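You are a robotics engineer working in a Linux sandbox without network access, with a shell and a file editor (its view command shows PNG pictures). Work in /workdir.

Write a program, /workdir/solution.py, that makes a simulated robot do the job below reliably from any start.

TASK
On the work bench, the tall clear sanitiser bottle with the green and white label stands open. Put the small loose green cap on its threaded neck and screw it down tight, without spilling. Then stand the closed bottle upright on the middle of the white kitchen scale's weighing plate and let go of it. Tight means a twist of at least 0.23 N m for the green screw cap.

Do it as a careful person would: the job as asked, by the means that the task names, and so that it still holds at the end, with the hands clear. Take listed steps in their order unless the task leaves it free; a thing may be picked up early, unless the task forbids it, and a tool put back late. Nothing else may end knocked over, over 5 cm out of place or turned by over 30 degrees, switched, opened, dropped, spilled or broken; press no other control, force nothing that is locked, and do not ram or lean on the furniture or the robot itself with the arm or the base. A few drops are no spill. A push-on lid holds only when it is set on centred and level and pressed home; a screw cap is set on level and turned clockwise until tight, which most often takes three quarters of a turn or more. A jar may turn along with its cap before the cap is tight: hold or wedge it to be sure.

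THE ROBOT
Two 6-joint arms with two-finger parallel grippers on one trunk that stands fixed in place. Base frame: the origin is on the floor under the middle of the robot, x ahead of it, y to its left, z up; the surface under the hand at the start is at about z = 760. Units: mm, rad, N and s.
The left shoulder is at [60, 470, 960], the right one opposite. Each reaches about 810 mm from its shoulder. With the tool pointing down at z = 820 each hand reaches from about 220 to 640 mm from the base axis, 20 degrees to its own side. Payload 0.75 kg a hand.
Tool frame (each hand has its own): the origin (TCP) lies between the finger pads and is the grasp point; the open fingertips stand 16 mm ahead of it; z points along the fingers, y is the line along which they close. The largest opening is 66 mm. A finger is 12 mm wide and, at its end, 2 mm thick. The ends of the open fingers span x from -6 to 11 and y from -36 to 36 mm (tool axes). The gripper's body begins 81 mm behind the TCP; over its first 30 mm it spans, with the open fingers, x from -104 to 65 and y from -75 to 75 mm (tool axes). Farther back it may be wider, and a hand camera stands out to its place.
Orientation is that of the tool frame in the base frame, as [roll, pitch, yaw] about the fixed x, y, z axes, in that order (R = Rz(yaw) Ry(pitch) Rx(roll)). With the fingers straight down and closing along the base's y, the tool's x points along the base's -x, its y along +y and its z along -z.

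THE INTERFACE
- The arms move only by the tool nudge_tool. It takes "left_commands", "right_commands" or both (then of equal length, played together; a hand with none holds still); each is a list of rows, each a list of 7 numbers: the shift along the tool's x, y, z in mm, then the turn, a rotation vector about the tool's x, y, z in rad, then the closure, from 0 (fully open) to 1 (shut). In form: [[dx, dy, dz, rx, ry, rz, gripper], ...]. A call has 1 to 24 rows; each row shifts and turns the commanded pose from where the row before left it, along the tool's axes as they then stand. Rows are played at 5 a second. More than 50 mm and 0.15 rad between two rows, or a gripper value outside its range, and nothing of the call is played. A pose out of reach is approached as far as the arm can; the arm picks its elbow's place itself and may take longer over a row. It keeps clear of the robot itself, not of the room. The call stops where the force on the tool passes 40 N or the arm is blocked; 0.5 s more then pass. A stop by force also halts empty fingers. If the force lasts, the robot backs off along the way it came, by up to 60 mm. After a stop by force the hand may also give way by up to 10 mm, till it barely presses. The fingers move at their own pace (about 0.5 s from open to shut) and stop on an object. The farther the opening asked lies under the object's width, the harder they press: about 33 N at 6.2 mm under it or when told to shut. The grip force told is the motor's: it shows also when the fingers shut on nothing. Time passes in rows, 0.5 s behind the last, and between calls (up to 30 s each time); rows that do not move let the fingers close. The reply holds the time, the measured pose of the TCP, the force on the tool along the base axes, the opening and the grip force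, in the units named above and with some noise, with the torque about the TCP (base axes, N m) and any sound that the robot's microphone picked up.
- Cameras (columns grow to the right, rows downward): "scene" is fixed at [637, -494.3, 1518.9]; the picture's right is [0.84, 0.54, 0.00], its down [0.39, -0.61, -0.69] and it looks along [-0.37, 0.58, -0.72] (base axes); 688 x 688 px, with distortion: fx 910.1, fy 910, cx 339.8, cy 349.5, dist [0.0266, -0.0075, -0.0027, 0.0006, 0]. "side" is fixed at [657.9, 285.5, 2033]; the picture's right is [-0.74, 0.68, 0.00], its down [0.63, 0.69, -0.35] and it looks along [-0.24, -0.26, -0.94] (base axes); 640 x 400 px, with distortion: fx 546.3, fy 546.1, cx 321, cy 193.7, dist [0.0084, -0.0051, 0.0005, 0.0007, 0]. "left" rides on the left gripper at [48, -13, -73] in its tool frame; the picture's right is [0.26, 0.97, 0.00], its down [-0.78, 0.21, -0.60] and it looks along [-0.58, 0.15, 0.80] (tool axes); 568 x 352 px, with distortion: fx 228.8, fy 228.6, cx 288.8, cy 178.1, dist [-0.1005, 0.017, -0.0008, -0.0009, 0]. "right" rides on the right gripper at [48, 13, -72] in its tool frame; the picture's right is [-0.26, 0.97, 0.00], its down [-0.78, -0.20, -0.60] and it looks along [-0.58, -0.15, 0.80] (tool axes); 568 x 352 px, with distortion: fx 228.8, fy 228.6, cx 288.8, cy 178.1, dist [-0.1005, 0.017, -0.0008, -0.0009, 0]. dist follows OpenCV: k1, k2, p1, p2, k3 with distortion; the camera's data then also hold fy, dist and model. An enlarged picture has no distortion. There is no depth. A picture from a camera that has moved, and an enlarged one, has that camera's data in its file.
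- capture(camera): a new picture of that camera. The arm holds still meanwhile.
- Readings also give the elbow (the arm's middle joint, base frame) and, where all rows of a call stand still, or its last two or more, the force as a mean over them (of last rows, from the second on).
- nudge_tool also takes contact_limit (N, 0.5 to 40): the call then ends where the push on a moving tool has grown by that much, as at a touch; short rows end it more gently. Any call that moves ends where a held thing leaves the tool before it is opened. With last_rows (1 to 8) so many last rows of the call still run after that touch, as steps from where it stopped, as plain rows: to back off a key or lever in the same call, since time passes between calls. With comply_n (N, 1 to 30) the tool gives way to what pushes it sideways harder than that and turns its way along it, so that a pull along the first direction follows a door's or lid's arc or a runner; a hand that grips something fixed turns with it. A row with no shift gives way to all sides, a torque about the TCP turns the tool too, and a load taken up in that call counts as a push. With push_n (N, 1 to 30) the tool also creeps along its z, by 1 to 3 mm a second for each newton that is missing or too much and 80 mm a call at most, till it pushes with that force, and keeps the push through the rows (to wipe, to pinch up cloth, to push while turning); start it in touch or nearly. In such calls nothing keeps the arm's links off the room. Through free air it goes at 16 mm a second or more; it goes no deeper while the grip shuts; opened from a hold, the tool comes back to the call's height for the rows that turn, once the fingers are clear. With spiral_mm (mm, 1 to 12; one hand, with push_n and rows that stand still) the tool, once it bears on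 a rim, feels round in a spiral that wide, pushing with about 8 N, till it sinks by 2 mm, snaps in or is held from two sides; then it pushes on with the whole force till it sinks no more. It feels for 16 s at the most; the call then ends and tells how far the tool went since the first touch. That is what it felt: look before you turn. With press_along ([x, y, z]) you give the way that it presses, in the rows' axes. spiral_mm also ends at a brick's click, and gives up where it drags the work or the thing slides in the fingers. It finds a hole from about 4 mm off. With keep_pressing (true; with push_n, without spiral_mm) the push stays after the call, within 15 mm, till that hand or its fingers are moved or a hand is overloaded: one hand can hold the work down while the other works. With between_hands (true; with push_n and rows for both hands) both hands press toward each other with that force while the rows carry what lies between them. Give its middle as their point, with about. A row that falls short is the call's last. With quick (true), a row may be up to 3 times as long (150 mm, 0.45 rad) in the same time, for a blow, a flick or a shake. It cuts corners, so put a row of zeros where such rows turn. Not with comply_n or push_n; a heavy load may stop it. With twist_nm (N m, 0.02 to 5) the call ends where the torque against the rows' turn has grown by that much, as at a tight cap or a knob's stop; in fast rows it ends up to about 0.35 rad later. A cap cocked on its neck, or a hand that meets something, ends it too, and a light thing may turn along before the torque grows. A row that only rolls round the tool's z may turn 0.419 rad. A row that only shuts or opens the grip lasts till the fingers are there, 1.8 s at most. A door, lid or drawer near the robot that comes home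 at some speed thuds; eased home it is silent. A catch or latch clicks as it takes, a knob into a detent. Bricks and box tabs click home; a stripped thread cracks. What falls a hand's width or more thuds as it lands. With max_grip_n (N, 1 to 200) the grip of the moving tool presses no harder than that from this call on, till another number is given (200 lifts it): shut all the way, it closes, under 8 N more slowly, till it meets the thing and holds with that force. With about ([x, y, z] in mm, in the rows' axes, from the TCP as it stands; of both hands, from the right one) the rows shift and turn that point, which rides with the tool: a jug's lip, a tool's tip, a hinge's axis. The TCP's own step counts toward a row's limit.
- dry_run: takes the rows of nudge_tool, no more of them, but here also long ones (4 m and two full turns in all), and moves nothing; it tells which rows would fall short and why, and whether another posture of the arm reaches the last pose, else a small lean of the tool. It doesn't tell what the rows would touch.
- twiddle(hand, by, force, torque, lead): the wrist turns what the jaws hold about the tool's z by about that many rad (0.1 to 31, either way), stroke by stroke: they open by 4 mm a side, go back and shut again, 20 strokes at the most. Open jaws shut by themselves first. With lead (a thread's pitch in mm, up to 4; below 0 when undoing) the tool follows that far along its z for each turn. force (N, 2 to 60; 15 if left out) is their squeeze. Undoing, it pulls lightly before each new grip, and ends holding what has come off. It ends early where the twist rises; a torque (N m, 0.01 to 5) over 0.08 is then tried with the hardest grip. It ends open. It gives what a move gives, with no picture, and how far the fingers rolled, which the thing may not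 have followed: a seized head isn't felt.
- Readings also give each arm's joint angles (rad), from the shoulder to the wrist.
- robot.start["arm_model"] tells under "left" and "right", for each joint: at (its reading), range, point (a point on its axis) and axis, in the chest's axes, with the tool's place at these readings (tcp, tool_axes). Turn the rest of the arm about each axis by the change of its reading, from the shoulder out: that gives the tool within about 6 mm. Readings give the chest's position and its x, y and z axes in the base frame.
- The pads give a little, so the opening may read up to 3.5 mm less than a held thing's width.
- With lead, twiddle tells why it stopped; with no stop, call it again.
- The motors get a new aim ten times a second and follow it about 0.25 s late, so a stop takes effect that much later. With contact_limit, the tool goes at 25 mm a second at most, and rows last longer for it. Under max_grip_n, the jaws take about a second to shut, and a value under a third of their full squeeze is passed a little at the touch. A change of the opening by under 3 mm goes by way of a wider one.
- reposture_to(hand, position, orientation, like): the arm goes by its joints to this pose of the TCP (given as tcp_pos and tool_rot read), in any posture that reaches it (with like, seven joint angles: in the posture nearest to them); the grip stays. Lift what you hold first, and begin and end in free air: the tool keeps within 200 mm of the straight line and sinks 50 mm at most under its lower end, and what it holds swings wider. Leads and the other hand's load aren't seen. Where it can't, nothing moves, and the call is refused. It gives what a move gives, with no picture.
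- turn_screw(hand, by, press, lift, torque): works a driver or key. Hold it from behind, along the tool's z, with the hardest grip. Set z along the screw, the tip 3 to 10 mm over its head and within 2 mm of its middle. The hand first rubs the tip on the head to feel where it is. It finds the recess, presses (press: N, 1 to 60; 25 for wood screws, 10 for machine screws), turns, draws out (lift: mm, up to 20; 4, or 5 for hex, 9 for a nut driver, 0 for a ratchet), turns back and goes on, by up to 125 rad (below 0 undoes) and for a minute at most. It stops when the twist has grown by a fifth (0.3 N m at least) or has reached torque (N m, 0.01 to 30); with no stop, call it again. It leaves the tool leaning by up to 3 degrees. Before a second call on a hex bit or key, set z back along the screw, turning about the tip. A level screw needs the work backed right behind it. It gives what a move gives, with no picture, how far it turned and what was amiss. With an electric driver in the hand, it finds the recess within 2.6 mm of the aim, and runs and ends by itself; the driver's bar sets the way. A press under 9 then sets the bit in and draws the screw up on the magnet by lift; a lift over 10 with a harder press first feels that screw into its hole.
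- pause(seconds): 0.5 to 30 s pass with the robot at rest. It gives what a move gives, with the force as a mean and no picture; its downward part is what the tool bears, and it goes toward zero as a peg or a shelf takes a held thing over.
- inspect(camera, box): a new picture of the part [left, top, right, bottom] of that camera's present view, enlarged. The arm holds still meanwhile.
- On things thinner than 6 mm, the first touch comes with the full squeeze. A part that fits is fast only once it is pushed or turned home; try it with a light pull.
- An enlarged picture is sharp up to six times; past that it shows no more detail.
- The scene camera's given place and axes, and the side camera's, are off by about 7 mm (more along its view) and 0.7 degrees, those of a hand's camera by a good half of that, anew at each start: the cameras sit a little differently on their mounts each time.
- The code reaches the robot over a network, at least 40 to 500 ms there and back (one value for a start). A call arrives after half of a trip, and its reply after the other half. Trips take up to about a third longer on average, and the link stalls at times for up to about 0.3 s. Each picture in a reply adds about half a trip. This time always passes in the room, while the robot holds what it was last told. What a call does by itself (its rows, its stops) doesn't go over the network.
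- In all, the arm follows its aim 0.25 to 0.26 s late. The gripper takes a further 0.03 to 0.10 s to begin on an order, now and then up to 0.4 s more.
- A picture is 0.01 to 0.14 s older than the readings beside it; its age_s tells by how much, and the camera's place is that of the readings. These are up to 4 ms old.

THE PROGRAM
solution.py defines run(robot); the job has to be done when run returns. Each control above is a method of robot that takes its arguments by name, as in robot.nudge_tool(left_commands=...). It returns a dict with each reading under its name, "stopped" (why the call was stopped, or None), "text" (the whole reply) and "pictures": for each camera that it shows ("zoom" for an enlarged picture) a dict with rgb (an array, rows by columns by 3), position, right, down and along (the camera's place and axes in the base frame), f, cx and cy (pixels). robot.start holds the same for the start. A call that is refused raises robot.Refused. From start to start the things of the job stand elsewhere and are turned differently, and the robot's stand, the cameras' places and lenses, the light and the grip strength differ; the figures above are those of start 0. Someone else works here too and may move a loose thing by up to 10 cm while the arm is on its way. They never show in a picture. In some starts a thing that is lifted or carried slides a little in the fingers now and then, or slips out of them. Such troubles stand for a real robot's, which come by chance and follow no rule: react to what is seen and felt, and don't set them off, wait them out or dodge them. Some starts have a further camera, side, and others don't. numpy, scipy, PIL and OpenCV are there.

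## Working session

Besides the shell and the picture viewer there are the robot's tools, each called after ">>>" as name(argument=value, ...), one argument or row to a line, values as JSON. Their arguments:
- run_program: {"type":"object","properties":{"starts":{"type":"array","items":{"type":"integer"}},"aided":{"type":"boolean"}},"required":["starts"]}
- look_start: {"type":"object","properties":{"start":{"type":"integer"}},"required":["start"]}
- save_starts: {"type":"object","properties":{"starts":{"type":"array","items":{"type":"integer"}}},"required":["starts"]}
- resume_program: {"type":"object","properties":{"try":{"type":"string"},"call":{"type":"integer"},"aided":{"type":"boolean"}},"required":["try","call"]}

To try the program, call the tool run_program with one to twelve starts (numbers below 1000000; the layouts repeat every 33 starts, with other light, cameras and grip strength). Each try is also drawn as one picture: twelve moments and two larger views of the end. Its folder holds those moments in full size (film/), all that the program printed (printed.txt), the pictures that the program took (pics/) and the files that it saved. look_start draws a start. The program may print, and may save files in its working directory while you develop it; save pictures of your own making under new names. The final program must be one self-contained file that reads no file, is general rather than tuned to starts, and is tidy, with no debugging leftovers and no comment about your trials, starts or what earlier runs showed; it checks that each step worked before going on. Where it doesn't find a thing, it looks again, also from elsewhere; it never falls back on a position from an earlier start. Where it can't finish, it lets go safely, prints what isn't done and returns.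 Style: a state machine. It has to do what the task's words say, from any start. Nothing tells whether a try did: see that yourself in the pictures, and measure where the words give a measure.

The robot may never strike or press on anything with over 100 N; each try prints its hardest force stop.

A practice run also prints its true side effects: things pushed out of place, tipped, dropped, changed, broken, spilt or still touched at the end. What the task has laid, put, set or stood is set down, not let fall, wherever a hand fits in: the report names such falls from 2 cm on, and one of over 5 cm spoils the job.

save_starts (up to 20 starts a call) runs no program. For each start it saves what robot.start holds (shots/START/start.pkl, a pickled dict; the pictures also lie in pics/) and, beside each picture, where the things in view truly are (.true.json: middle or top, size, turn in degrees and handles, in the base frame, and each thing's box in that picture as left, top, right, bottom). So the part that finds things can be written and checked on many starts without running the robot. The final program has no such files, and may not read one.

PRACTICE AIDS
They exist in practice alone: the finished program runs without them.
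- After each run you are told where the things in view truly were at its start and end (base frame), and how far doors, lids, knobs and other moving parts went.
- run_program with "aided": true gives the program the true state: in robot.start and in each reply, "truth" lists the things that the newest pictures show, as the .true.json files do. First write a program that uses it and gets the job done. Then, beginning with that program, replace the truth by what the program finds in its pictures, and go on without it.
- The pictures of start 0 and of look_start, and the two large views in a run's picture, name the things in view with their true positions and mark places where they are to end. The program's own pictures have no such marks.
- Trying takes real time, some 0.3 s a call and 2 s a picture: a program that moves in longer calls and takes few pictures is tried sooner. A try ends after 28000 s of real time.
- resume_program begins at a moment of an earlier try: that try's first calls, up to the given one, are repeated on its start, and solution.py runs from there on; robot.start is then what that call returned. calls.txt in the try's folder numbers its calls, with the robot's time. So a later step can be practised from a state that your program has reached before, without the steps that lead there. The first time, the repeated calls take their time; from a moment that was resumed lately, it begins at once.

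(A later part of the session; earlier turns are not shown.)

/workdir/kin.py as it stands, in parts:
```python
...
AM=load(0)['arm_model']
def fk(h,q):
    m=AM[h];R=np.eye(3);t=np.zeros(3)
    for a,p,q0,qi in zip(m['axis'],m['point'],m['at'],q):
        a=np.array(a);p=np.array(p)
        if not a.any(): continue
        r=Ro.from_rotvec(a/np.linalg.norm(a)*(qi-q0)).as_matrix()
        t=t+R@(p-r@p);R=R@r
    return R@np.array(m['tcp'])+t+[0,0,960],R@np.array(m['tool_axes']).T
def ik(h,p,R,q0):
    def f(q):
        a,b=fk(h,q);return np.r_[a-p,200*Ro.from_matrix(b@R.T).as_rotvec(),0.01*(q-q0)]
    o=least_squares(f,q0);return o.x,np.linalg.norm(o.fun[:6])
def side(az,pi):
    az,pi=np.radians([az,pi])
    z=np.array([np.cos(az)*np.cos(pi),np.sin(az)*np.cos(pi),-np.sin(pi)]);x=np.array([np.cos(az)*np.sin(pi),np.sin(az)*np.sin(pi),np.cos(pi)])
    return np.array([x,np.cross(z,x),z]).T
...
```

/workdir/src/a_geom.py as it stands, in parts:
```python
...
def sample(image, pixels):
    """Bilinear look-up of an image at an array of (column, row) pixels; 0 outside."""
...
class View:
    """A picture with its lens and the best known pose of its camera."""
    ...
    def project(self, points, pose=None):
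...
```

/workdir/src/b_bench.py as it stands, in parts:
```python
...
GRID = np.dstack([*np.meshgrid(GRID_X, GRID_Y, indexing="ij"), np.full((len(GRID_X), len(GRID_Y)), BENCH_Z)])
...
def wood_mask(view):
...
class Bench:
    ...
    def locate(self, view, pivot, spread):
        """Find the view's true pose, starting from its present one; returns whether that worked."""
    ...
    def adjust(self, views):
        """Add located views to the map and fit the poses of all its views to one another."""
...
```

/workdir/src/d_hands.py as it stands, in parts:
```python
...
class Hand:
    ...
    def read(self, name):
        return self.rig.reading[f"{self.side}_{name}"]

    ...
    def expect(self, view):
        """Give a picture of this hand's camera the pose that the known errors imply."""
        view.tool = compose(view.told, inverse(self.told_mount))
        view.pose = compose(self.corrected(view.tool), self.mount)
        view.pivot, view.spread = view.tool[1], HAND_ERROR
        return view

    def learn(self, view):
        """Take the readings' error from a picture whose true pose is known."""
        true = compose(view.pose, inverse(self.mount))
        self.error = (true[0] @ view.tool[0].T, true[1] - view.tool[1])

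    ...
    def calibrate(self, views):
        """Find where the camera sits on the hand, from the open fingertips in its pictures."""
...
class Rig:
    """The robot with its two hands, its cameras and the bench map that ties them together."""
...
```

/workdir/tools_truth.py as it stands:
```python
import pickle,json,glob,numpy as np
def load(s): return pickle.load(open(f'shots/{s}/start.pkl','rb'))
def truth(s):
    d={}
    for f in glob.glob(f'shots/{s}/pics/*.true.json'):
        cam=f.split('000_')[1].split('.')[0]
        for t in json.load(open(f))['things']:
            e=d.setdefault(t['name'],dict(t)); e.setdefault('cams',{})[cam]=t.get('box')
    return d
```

View /workdir/start0/pics/000_scene.png

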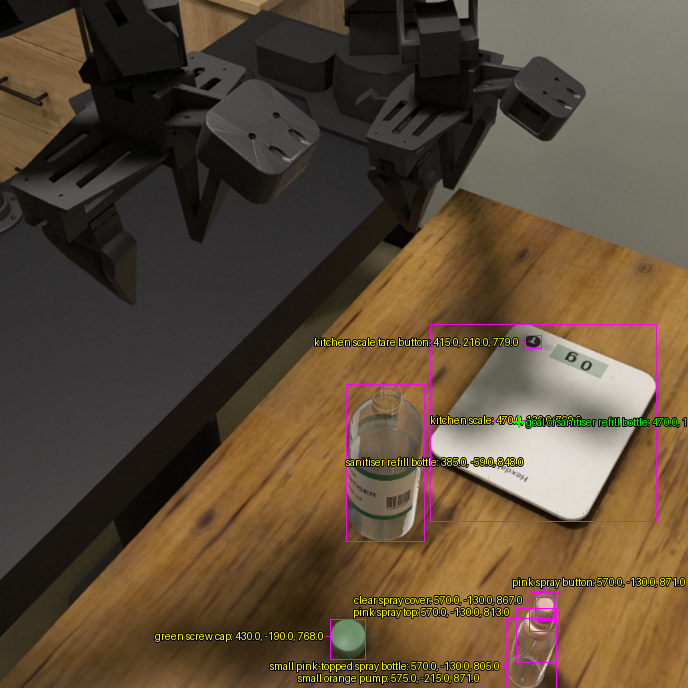

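```bash
cd /workdir; cat kin.py; cat t_find.py; ls runs/008_start0; python3 -c "
from tools_truth import *
for s in range(33):
    t=truth(s)
    b=t['sanitiser refill bottle']['centre'];c=t['green screw cap']['centre']
    k=[n for n in t if 'scale' in n and 'button' not in n][0]
    print(s,[round(x) for x in b[:2]],[round(x) for x in c[:2]],[round(x) for x in t[k]['centre'][:2]],t[k].get('yaw'), 'd',round(np.hypot(b[0]-c[0],b[1]-c[1])))
print(list(t))
"
```

```text
from tools_truth import *
from scipy.optimize import least_squares
from scipy.spatial.transform import Rotation as Ro
np.set_printoptions(precision=2,suppress=True,linewidth=200)
AM=load(0)['arm_model']
def fk(h,q):
    m=AM[h];R=np.eye(3);t=np.zeros(3)
    for a,p,q0,qi in zip(m['axis'],m['point'],m['at'],q):
        a=np.array(a);p=np.array(p)
        if not a.any(): continue
        r=Ro.from_rotvec(a/np.linalg.norm(a)*(qi-q0)).as_matrix()
        t=t+R@(p-r@p);R=R@r
    return R@np.array(m['tcp'])+t+[0,0,960],R@np.array(m['tool_axes']).T
def ik(h,p,R,q0):
    def f(q):
        a,b=fk(h,q);return np.r_[a-p,200*Ro.from_matrix(b@R.T).as_rotvec(),0.01*(q-q0)]
    o=least_squares(f,q0);return o.x,np.linalg.norm(o.fun[:6])
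def side(az,pi):
    az,pi=np.radians([az,pi])
    z=np.array([np.cos(az)*np.cos(pi),np.sin(az)*np.cos(pi),-np.sin(pi)]);x=np.array([np.cos(az)*np.sin(pi),np.sin(az)*np.sin(pi),np.cos(pi)])
    return np.array([x,np.cross(z,x),z]).T
if __name__=='__main__':
  for az,pi in ((-90,15),(-80,15)):
    for P in ([347,-138,927],[340,-77,900],[380,-70,900],[515,-22,927],[475,-88,927],[378,65,927],[378,185,927],[470,112,975],[520,112,950],[470,212,950],[470,312,950],[400,150,1040],[560,-150,927],[300,-230,927]):
        q=np.array(AM['left']['at']);p0,R0=fk('left',q);R1=side(az,pi)
        Rm=side(az,90);qs=[]
        for Ra,Rb,pa,pb in((R0,Rm,p0,p0),(Rm,R1,p0,np.array(P))):
          rv=Ro.from_matrix(Rb@Ra.T).as_rotvec()
          for s in np.linspace(0,1,8):
            q,e=ik('left',pa+(pb-pa)*s,Ro.from_rotvec(rv*s).as_matrix()@Ra,q);qs.append(q)
        print(az,pi,P,q,round(e,1),np.abs(qs).max(0)[4:])
  D=np.diag([-1,1,-1.])
  for P in ([380,-70,940],[380,-70,990],[400,-50,990],[360,-30,990],[430,-190,777],[480,-140,777],[430,-90,777],[480,-140,990],[530,-60,777]):
    print(P,np.hypot(P[0]-60,P[1]+470).round(),*ik('right',P,D,np.array(AM['right']['at'])))
exec(open('src/a_geom.py').read()+open('src/b_bench.py').read()+open('src/c_things.py').read()+open('src/d_hands.py').read())
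from tools_truth import *
import time,sys
np.set_printoptions(precision=2,suppress=True,linewidth=200)
class Rb: pass
def second(views,model,T,half):
    P=np.array([410,-50,760.]);tiles=square(180.,60.);sh=square(30.,3.)
    sc=np.array([[edge_scores([v],model,standing(P+t),sh,2.5) for v in views] for t in tiles]);su=(sc.clip(0)**3).sum(1)
    pos=P+tiles[:,None]+sh;su[np.linalg.norm((pos-T)[...,:2],axis=-1)<half]=0
    t,k=np.unravel_index(su.argmax(),su.shape);return measure(views,model,standing(pos[t,k]),UPRIGHT)[1]
for s in range(int(sys.argv[1]),40,2):
    r=Rb();r.start=load(s);rig=Rig(r);vs=[];T=truth(s)
    for h in (rig.right,rig.left):
        v=h.expect(View(r.start['pictures'][h.side],h.side));h.calibrate([v])
        if rig.bench.locate(h.expect(v),v.pivot,v.spread): vs.append(v)
    rig.bench.adjust(vs);V=rig.bench.views;t=time.time();o=[]
    for name,model in(('sanitiser refill bottle',open_bottle_edges),('green screw cap',cap_edges)):
        p,c=find_near(V,model,np.array([410,-50,760.]),210);G=np.array(T[name]['centre'])
        o+=[(p-G)[:2].round().astype(int),clarities(V,model,standing(p)),round(second(V,model,G,25),2)]
    S,sh,dk=find_scale(V)
    print(s,*o,(placed(SCALE_PLATE,S)-T['kitchen scale pan']['top'])[:2].round().astype(int),round(sh,2),round(dk,1),round(time.time()-t),flush=True)
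calls.txt
film
film.png
notes.txt
pics
printed.txt
rec.pkl
solution.pyTraceback (most recent call last):
  File "<string>", line 7, in <module>
    print(s,[round(x) for x in b[:2]],[round(x) for x in c[:2]],[round(x) for x in t[k]['centre'][:2]],t[k].get('yaw'), 'd',round(np.hypot(b[0]-c[0],b[1]-c[1])))
                                                                                   ~~~~^^^^^^^^^^
KeyError: 'centre'
```

```bash
cd /workdir; python3 -c "
from tools_truth import *
for s in range(33):
    t=truth(s)
    b=t['sanitiser refill bottle']['centre'];c=t['green screw cap']['centre']
    k='kitchen scale'
    print(s,[round(x) for x in b[:2]],[round(x) for x in c[:2]],[round(x) for x in t[k]['centre'][:2]],t[k].get('yaw'), 'd',round(np.hypot(b[0]-c[0],b[1]-c[1])),'reach',round(np.hypot(b[0]-60,b[1]+470)))
for n,v in truth(1).items(): print(n,{k:v[k] for k in v if k not in('cams','box','name')})
"
```

```text
0 [385, -59] [430, -190] [470, 130] 180.0 d 139 reach 524
1 [416, -96] [430, -190] [470, 130] 180.0 d 95 reach 516
2 [356, -33] [430, -190] [470, 130] 180.0 d 174 reach 528
3 [394, -57] [480, -140] [520, 180] -180.0 d 120 reach 531
4 [390, -86] [480, -140] [520, 180] -180.0 d 105 reach 506
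5 [470, -54] [430, -190] [470, 130] 180.0 d 142 reach 584
6 [438, -70] [480, -190] [520, 130] 180.0 d 127 reach 550
7 [404, -118] [480, -140] [520, 180] 180.0 d 79 reach 492
8 [365, -5] [430, -90] [470, 230] -180.0 d 107 reach 556
9 [408, -42] [430, -190] [470, 130] 180.0 d 150 reach 552
10 [378, 65] [480, -140] [520, 180] -180.0 d 229 reach 622
11 [340, -77] [430, -190] [470, 130] 180.0 d 144 reach 483
12 [427, -60] [430, -140] [470, 180] -180.0 d 80 reach 550
13 [438, -50] [430, -190] [470, 130] 180.0 d 140 reach 565
14 [345, -16] [430, -140] [470, 180] 180.0 d 150 reach 536
15 [368, -2] [480, -140] [520, 180] -180.0 d 178 reach 560
16 [474, -48] [430, -140] [470, 180] -180.0 d 102 reach 591
17 [384, -84] [430, -190] [470, 130] 180.0 d 116 reach 504
18 [366, -57] [480, -140] [520, 180] -180.0 d 141 reach 514
19 [383, -57] [430, -190] [470, 130] 180.0 d 141 reach 524
20 [360, -124] [430, -190] [470, 130] 180.0 d 96 reach 458
21 [344, -67] [430, -190] [470, 130] 180.0 d 150 reach 493
22 [434, -52] [430, -190] [470, 130] -180.0 d 138 reach 561
23 [411, -61] [430, -140] [470, 180] 180.0 d 81 reach 539
24 [347, -138] [430, -190] [470, 130] -180.0 d 98 reach 439
25 [392, -40] [430, -190] [470, 130] -180.0 d 155 reach 543
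26 [390, -55] [430, -190] [470, 130] -180.0 d 141 reach 530
27 [467, 17] [430, -140] [470, 180] 180.0 d 161 reach 635
28 [347, -32] [430, -190] [470, 130] -180.0 d 178 reach 524
29 [475, -88] [430, -190] [470, 130] -180.0 d 111 reach 564
30 [515, -22] [480, -140] [520, 180] -180.0 d 123 reach 639
31 [452, -90] [430, -190] [470, 130] -180.0 d 102 reach 546
32 [352, -38] [430, -190] [470, 130] 180.0 d 171 reach 521
sanitiser refill bottle {'centre': [416.0, -96.0, 848.0], 'size': [68.0, 67.0, 176.0], 'yaw': -50.0, 'tilt': 0, 'foot_top_z': [760.0, 936.0]}
kitchen scale pan {'top': [470.0, 112.0, 778.0], 'size': [146.0, 140.0], 'yaw': 180.0}
small orange pump {'centre': [575.0, -215.0, 871.0], 'handles': [[570.0, -215.0, 875.0]], 'moves': 'slides', 'axis': [0.0, 0.0, -1.0], 'now': -0.0, 'shut_open': [0.0, 6.0]}
green screw cap {'centre': [430.0, -190.0, 768.0], 'size': [30.0, 30.0, 16.0], 'yaw': 180.0, 'tilt': 0, 'foot_top_z': [760.0, 776.0]}
pink spray button {'centre': [570.0, -130.0, 871.0], 'handles': [[570.0, -130.0, 878.0]], 'moves': 'slides', 'axis': [0.0, 0.0, -1.0], 'now': -0.0, 'shut_open': [0.0, 5.0]}
white spray button {'centre': [570.0, -300.0, 871.0], 'handles': [[570.0, -300.0, 878.0]], 'moves': 'slides', 'axis': [0.0, 0.0, -1.0], 'now': -0.0, 'shut_open': [0.0, 5.0]}
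clear spray cover {'centre': [570.0, -130.0, 867.0], 'size': [19.0, 18.0, 28.0], 'yaw': -170.0, 'tilt': 0, 'foot_top_z': [853.0, 881.0]}
orange pump top {'centre': [570.0, -215.0, 812.0], 'size': [23.0, 23.0, 92.0], 'yaw': 4.0, 'tilt': 0, 'foot_top_z': [766.0, 858.0]}
pink spray top {'centre': [570.0, -130.0, 813.0], 'size': [23.0, 23.0, 94.0], 'yaw': -170.0, 'tilt': 0, 'foot_top_z': [766.0, 860.0]}
white spray top {'centre': [570.0, -300.0, 813.0], 'size': [23.0, 23.0, 94.0], 'yaw': 165.0, 'tilt': 0, 'foot_top_z': [766.0, 860.0]}
small orange-topped lotion bottle {'centre': [570.0, -215.0, 805.0], 'size': [31.0, 31.0, 91.0], 'yaw': 4.0, 'tilt': 0, 'foot_top_z': [760.0, 851.0]}
small pink-topped spray bottle {'centre': [570.0, -130.0, 805.0], 'size': [31.0, 31.0, 91.0], 'yaw': -170.0, 'tilt': 0, 'foot_top_z': [760.0, 851.0]}
small white-topped spray bottle {'centre': [570.0, -300.0, 805.0], 'size': [31.0, 31.0, 91.0], 'yaw': 165.0, 'tilt': 0, 'foot_top_z': [760.0, 851.0]}
kitchen scale tare button {'centre': [415.0, 216.0, 779.0], 'handles': [[415.0, 216.0, 781.0]], 'moves': 'slides', 'axis': [0.0, 0.0, -1.0], 'now': -0.0, 'shut_open': [0.0, 2.0]}
kitchen scale {'centre': [470.0, 130.0, 769.0], 'size': [170.0, 220.0, 18.0], 'yaw': 180.0, 'tilt': 0, 'foot_top_z': [760.0, 778.0]}
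```

View /workdir/runs/009_start0/film.png

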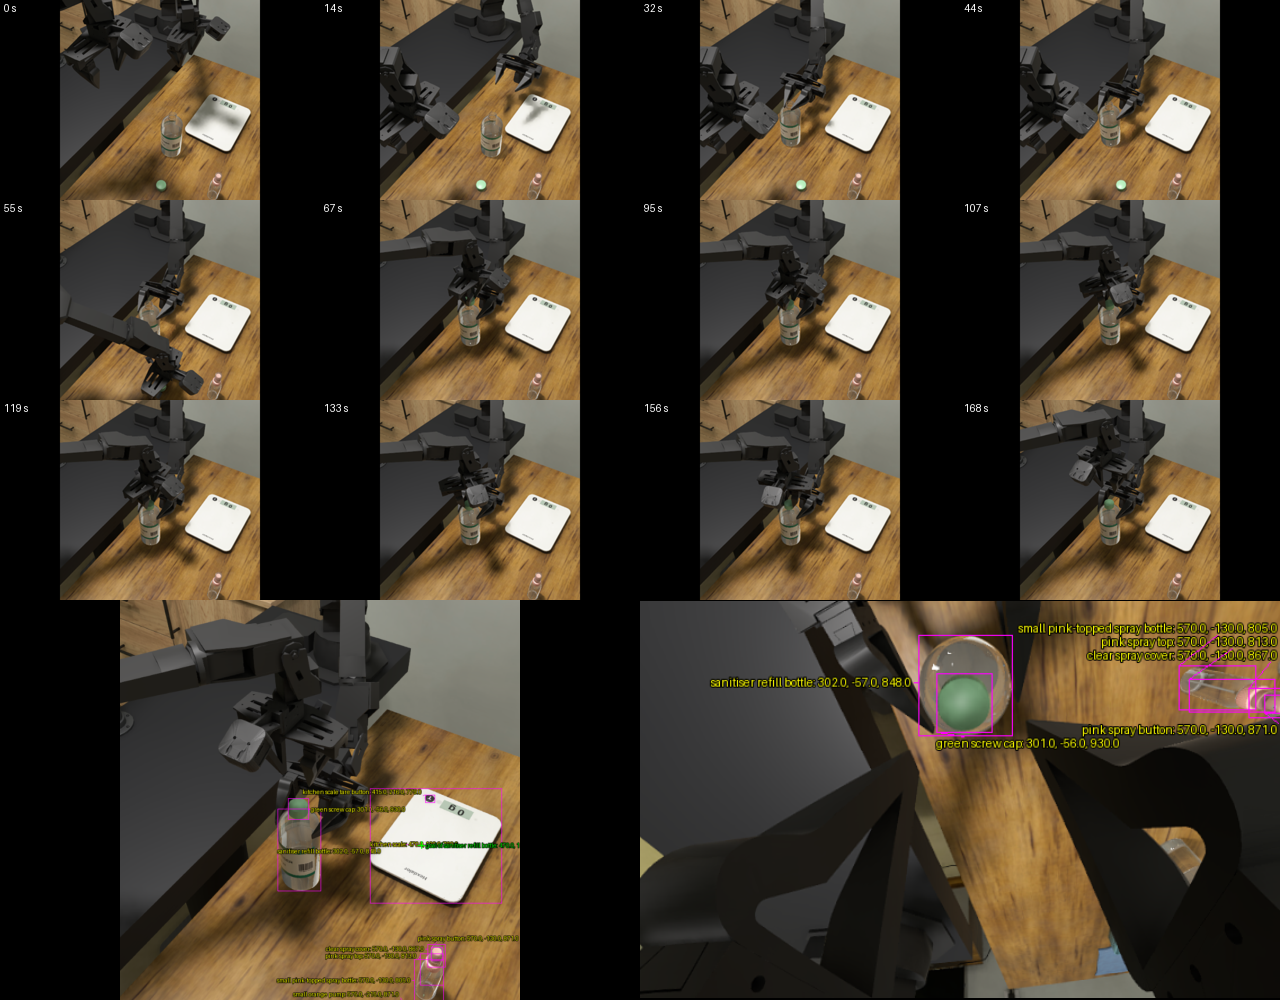

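```bash
cd /workdir; export OMP_NUM_THREADS=1; cat > t_free.py <<'E'
exec(open('src/a_geom.py').read()+open('src/b_bench.py').read()+open('src/c_things.py').read()+open('src/d_hands.py').read())
import pickle,sys
class Rb: pass
ims=[]
for run in ('007_start0','007_start30','007_start5','007_start9'):
    d=pickle.load(open(f'runs/{run}/rec.pkl','rb'))
    r=Rb();r.start=d['start'];rig=Rig(r);vs=[]
    for h in (rig.right,rig.left):
        v=h.expect(View(r.start['pictures'][h.side],h.side));h.calibrate([v])
        if rig.bench.locate(h.expect(v),v.pivot,v.spread): vs.append(v)
    rig.bench.adjust(vs)
    for v in vs: getattr(rig,v.camera).learn(v)
    vs=[]
    for n,kw,res in d['calls'][:5]:
        if n=='capture':
            h=getattr(rig,kw['camera']);v=h.expect(View(res['pictures'][h.side],h.side))
            if rig.bench.locate(v,v.pivot,v.spread): vs.append(v)
    rig.bench.adjust(vs)
    cells=GRID[::4,::4]
    cnt=sum(sample(wood_mask(v),v.project(cells))>0.5 for v in rig.bench.views)
    im=cv2.applyColorMap((cnt*50).astype(np.uint8),cv2.COLORMAP_JET)
    ims.append(cv2.resize(im[::-1,::-1],None,fx=4,fy=4,interpolation=cv2.INTER_NEAREST))
    print(run,len(rig.bench.views))
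cv2.imwrite('v/a.png',np.vstack([np.hstack(ims[:2]),np.hstack(ims[2:])]))
E
python3 t_free.py; python3 - <<'E'
from kin import *
print(AM['right']['range'],AM['left']['range'])
for P in ([265,-40,900],[255,-20,900],[265,-40,930],[270,90,930],[300,-120,900]):
    q=np.array(AM['left']['at']);p0,R0=fk('left',q);R1=side(-85,5);Rm=side(-85,90)
    for Ra,Rb,pa,pb in((R0,Rm,p0,p0),(Rm,R1,p0,np.array(P))):
        rv=Ro.from_matrix(Rb@Ra.T).as_rotvec()
        for s in np.linspace(0,1,8): q,e=ik('left',pa+(pb-pa)*s,Ro.from_rotvec(rv*s).as_matrix()@Ra,q)
    print(P,q,round(e,1))
D=np.diag([-1,1,-1.])
for r in (480,500,520,540,560):
  for z in (940,1000,1060):
    P=np.array([60+r*.55,-470+r*.835,z]);print(r,z,*ik('right',P,D,np.array(AM['right']['at'])))
E
```

```text
007_start0 3
007_start30 3
007_start5 3
007_start9 3
[[-3.05433, 3.05433], [-1.81514, 1.22173], [0.0, 0.0], [0.03491, 3.10669], [-3.05433, 3.05433], [-1.8326, 2.19911], [-3.05433, 3.05433]] [[-3.05433, 3.05433], [-1.81514, 1.22173], [0.0, 0.0], [0.03491, 3.10669], [-3.05433, 3.05433], [-1.8326, 2.19911], [-3.05433, 3.05433]]
[265, -40, 900] [ 1.03  0.58 -0.    2.04  2.6   1.02  0.26] 0.0
[255, -20, 900] [1.02 0.55 0.   2.13 2.61 1.07 0.23] 0.0
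[265, -40, 930] [ 1.03  0.5  -0.    2.05  2.58  0.96  0.31] 0.0
[270, 90, 930] [ 0.76  0.32 -0.    2.43  2.35  1.2   0.27] 0.0
[300, -120, 900] [1.05 0.75 0.   1.65 2.54 0.83 0.39] 0.0
480 940 [0.99 0.46 0.   1.32 0.   1.36 0.99] 3.547058499133815e-07
480 1000 [0.99 0.43 0.   1.16 0.   1.55 0.99] 1.8219499683202195e-07
480 1060 [0.99 0.45 0.   0.93 0.   1.76 0.99] 5.572647170380068e-07
500 940 [0.99 0.53 0.   1.2  0.   1.41 0.99] 2.5031193562227784e-07
500 1000 [0.99 0.52 0.   1.03 0.   1.6  0.99] 3.2889234515194835e-07
500 1060 [0.99 0.56 0.   0.75 0.   1.83 0.99] 1.1741093498835812e-06
520 940 [0.99 0.61 0.   1.06 0.   1.47 0.99] 2.8206683901691764e-07
520 1000 [0.99 0.61 0.   0.86 0.   1.67 0.99] 7.33633214341299e-07
520 1060 [0.99 0.72 0.   0.47 0.   1.96 0.99] 3.6964234710947152e-06
540 940 [ 0.99  0.71 -0.    0.9   0.    1.54  0.99] 6.164904420002106e-07
540 1000 [ 0.99  0.74 -0.    0.64  0.    1.76  0.99] 1.77444264393728e-06
540 1060 [ 0.99  0.86 -0.    0.2   0.    2.05  0.99] 8.818660065029318
560 940 [ 0.99  0.82 -0.    0.68  0.    1.64  0.99] 1.5173487033088858e-06
560 1000 [ 0.99  0.97 -0.    0.2   0.    1.97  0.99] 2.4188728709427734
560 1060 [ 0.99  0.87 -0.    0.2   0.    2.    0.99] 21.83720776070367
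```

View /workdir/v/a.png

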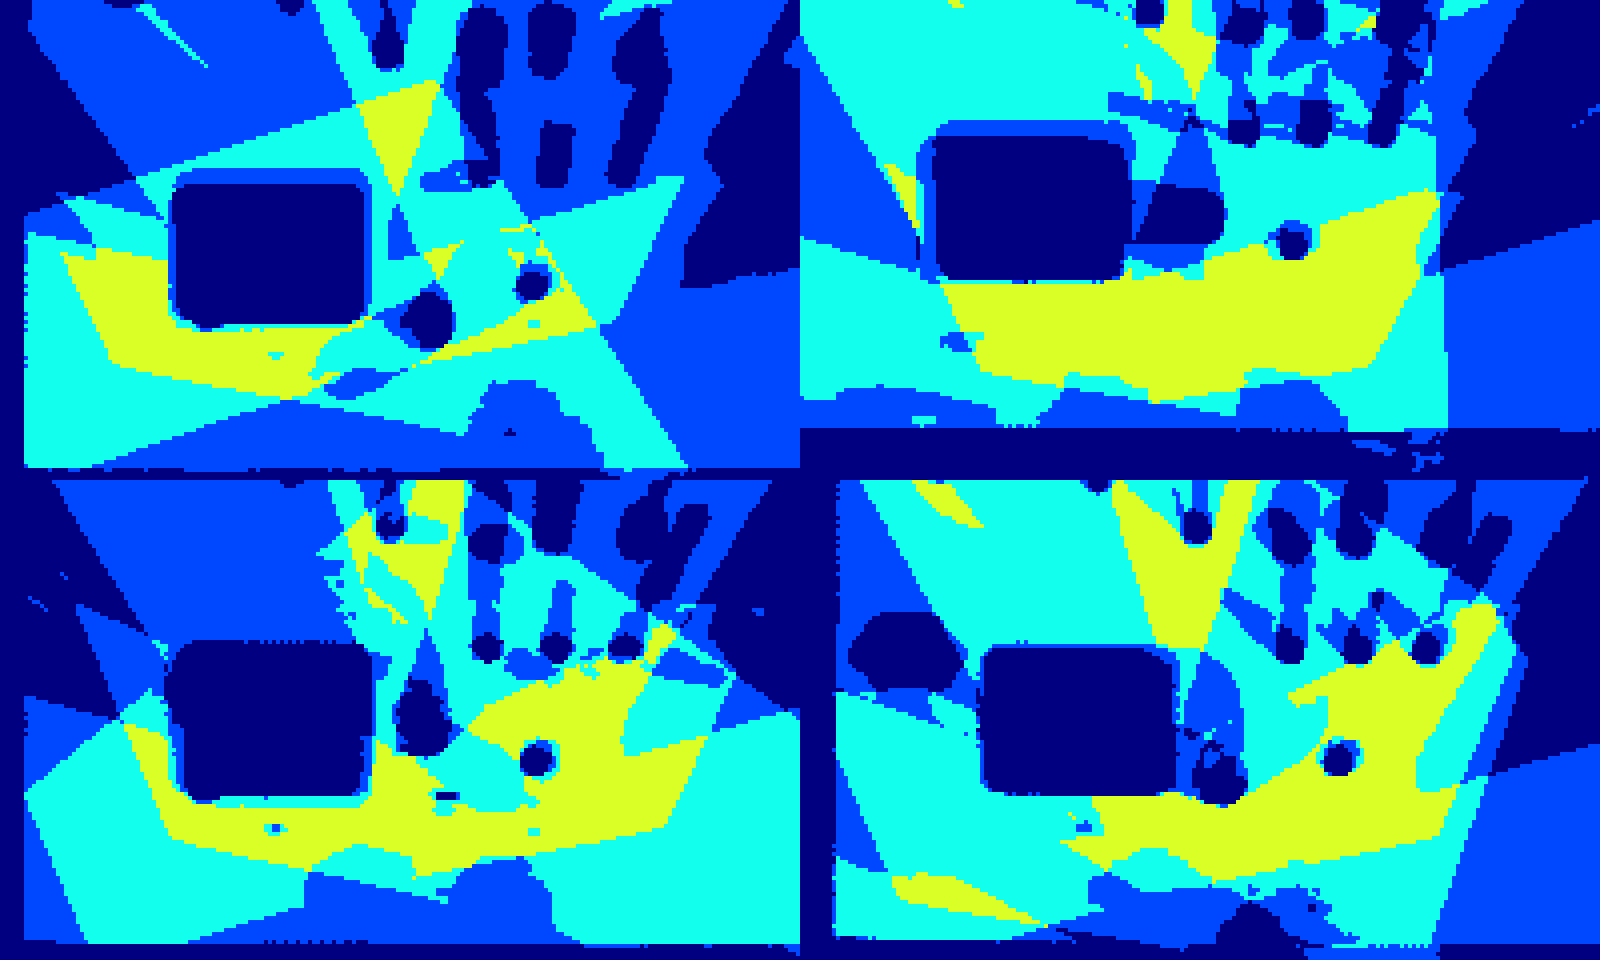

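```bash
cd /workdir; export OMP_NUM_THREADS=1; python3 - <<'E'
from tools_truth import *
L=np.array([load(s)['left_tcp_pos']+load(s)['left_tool_rot'] for s in range(40)]);R=np.array([load(s)['right_tcp_pos']+load(s)['right_tool_rot'] for s in range(40)])
np.set_printoptions(precision=2,suppress=True)
print(L.min(0),L.max(0));print(R.min(0),R.max(0));print(np.abs(L[:,5]).min(),np.abs(R[:,5]).min())
print(np.array([load(s)['chest position'] for s in range(40)]).ptp(0) if hasattr(np.ndarray,'ptp') else np.ptp(np.array([load(s)['chest position'] for s in range(40)]),axis=0))
d=pickle.load(open('runs/009_start0/rec.pkl','rb'))
print(d['calls'][66][2]['text']);print([k for k in d['calls'][66][2]])
print(d['calls'][-5][2]['text'][:900])
E
cat runs/009_start0/printed.txt | tail -30
```

```text
[ 266.8    47.   1040.1     3.13   -0.01   -3.14] [ 366.5   203.1  1103.2     3.13   -0.01    3.14]
[ 262.7  -259.3  1041.     -3.14   -0.01   -3.14] [ 388.3   -83.6  1140.5    -3.13   -0.      3.14]
3.138 3.139Traceback (most recent call last):
  File "<stdin>", line 5, in <module>
AttributeError: `ptp` was removed from the ndarray class in NumPy 2.0. Use np.ptp(arr, ...) instead.
```

```bash
cd /workdir; export OMP_NUM_THREADS=1; python3 - <<'E'
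from tools_truth import *
print(np.ptp(np.array([load(s)['chest position'] for s in range(40)]),axis=0))
d=pickle.load(open('runs/009_start0/rec.pkl','rb'))
print(d['calls'][66][2]['text'][-700:]);print([k for k in d['calls'][66][2]])
print(load(0)['arm_model']['right']['point'])
E
```

```text
[0.4 0.7 0.4]
cp_pos: [311.7, -65.6, 941.8]
right_tool_rot: [3.142, 0.007, -3.128]
right_wrist_force: [-2.5, -5.2, -2.1]
right_mean force: [5.03, 7.98, 10.83]
right_wrist_torque: [0.27, -0.14, -0.02]
right_gripper_width: 29.1
right_gripper_force: 33.3
right_joint angles: [1.016, 0.443, 0.0, 1.342, -0.005, 1.353, 1.002]
right_elbow: [156.0, -314.9, 1205.0]
right joints allow a turn about the tool's z of: [1.92, -4.014]
the right tool went since the first touch: [1.1, 1.3, -10.1]
chest position: [0.0, 0.2, 960.0]
chest axes: [[1.0, 0.0, 0.0001], [0.0, 1.0, 0.0], [-0.0001, 0.0, 1.0]]
stopped in row 10 (right hand): it sank and bears again, or is held from two sides; the commanded pose is now the measured one
['stopped', 'text', 't', 'left_tcp_pos', 'left_tool_rot', 'left_wrist_force', 'left_mean force', 'left_wrist_torque', 'left_gripper_width', 'left_gripper_force', 'left_joint angles', 'left_elbow', 'right_tcp_pos', 'right_tool_rot', 'right_wrist_force', 'right_mean force', 'right_wrist_torque', 'right_gripper_width', 'right_gripper_force', 'right_joint angles', 'right_elbow', "right joints allow a turn about the tool's z of", 'the right tool went since the first touch', 'chest position', 'chest axes', 'stopped in row 10 (right hand)', 'truth', 'pictures']
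[[60.0, -470.0, -48.1], [60.0, -470.0, 0.0], [60.0, -470.0, 0.0], [109.7, -412.3, 296.2], [235.0, -266.8, 352.2], [297.6, -194.1, 380.2], [296.8, -194.7, 275.5]]
```

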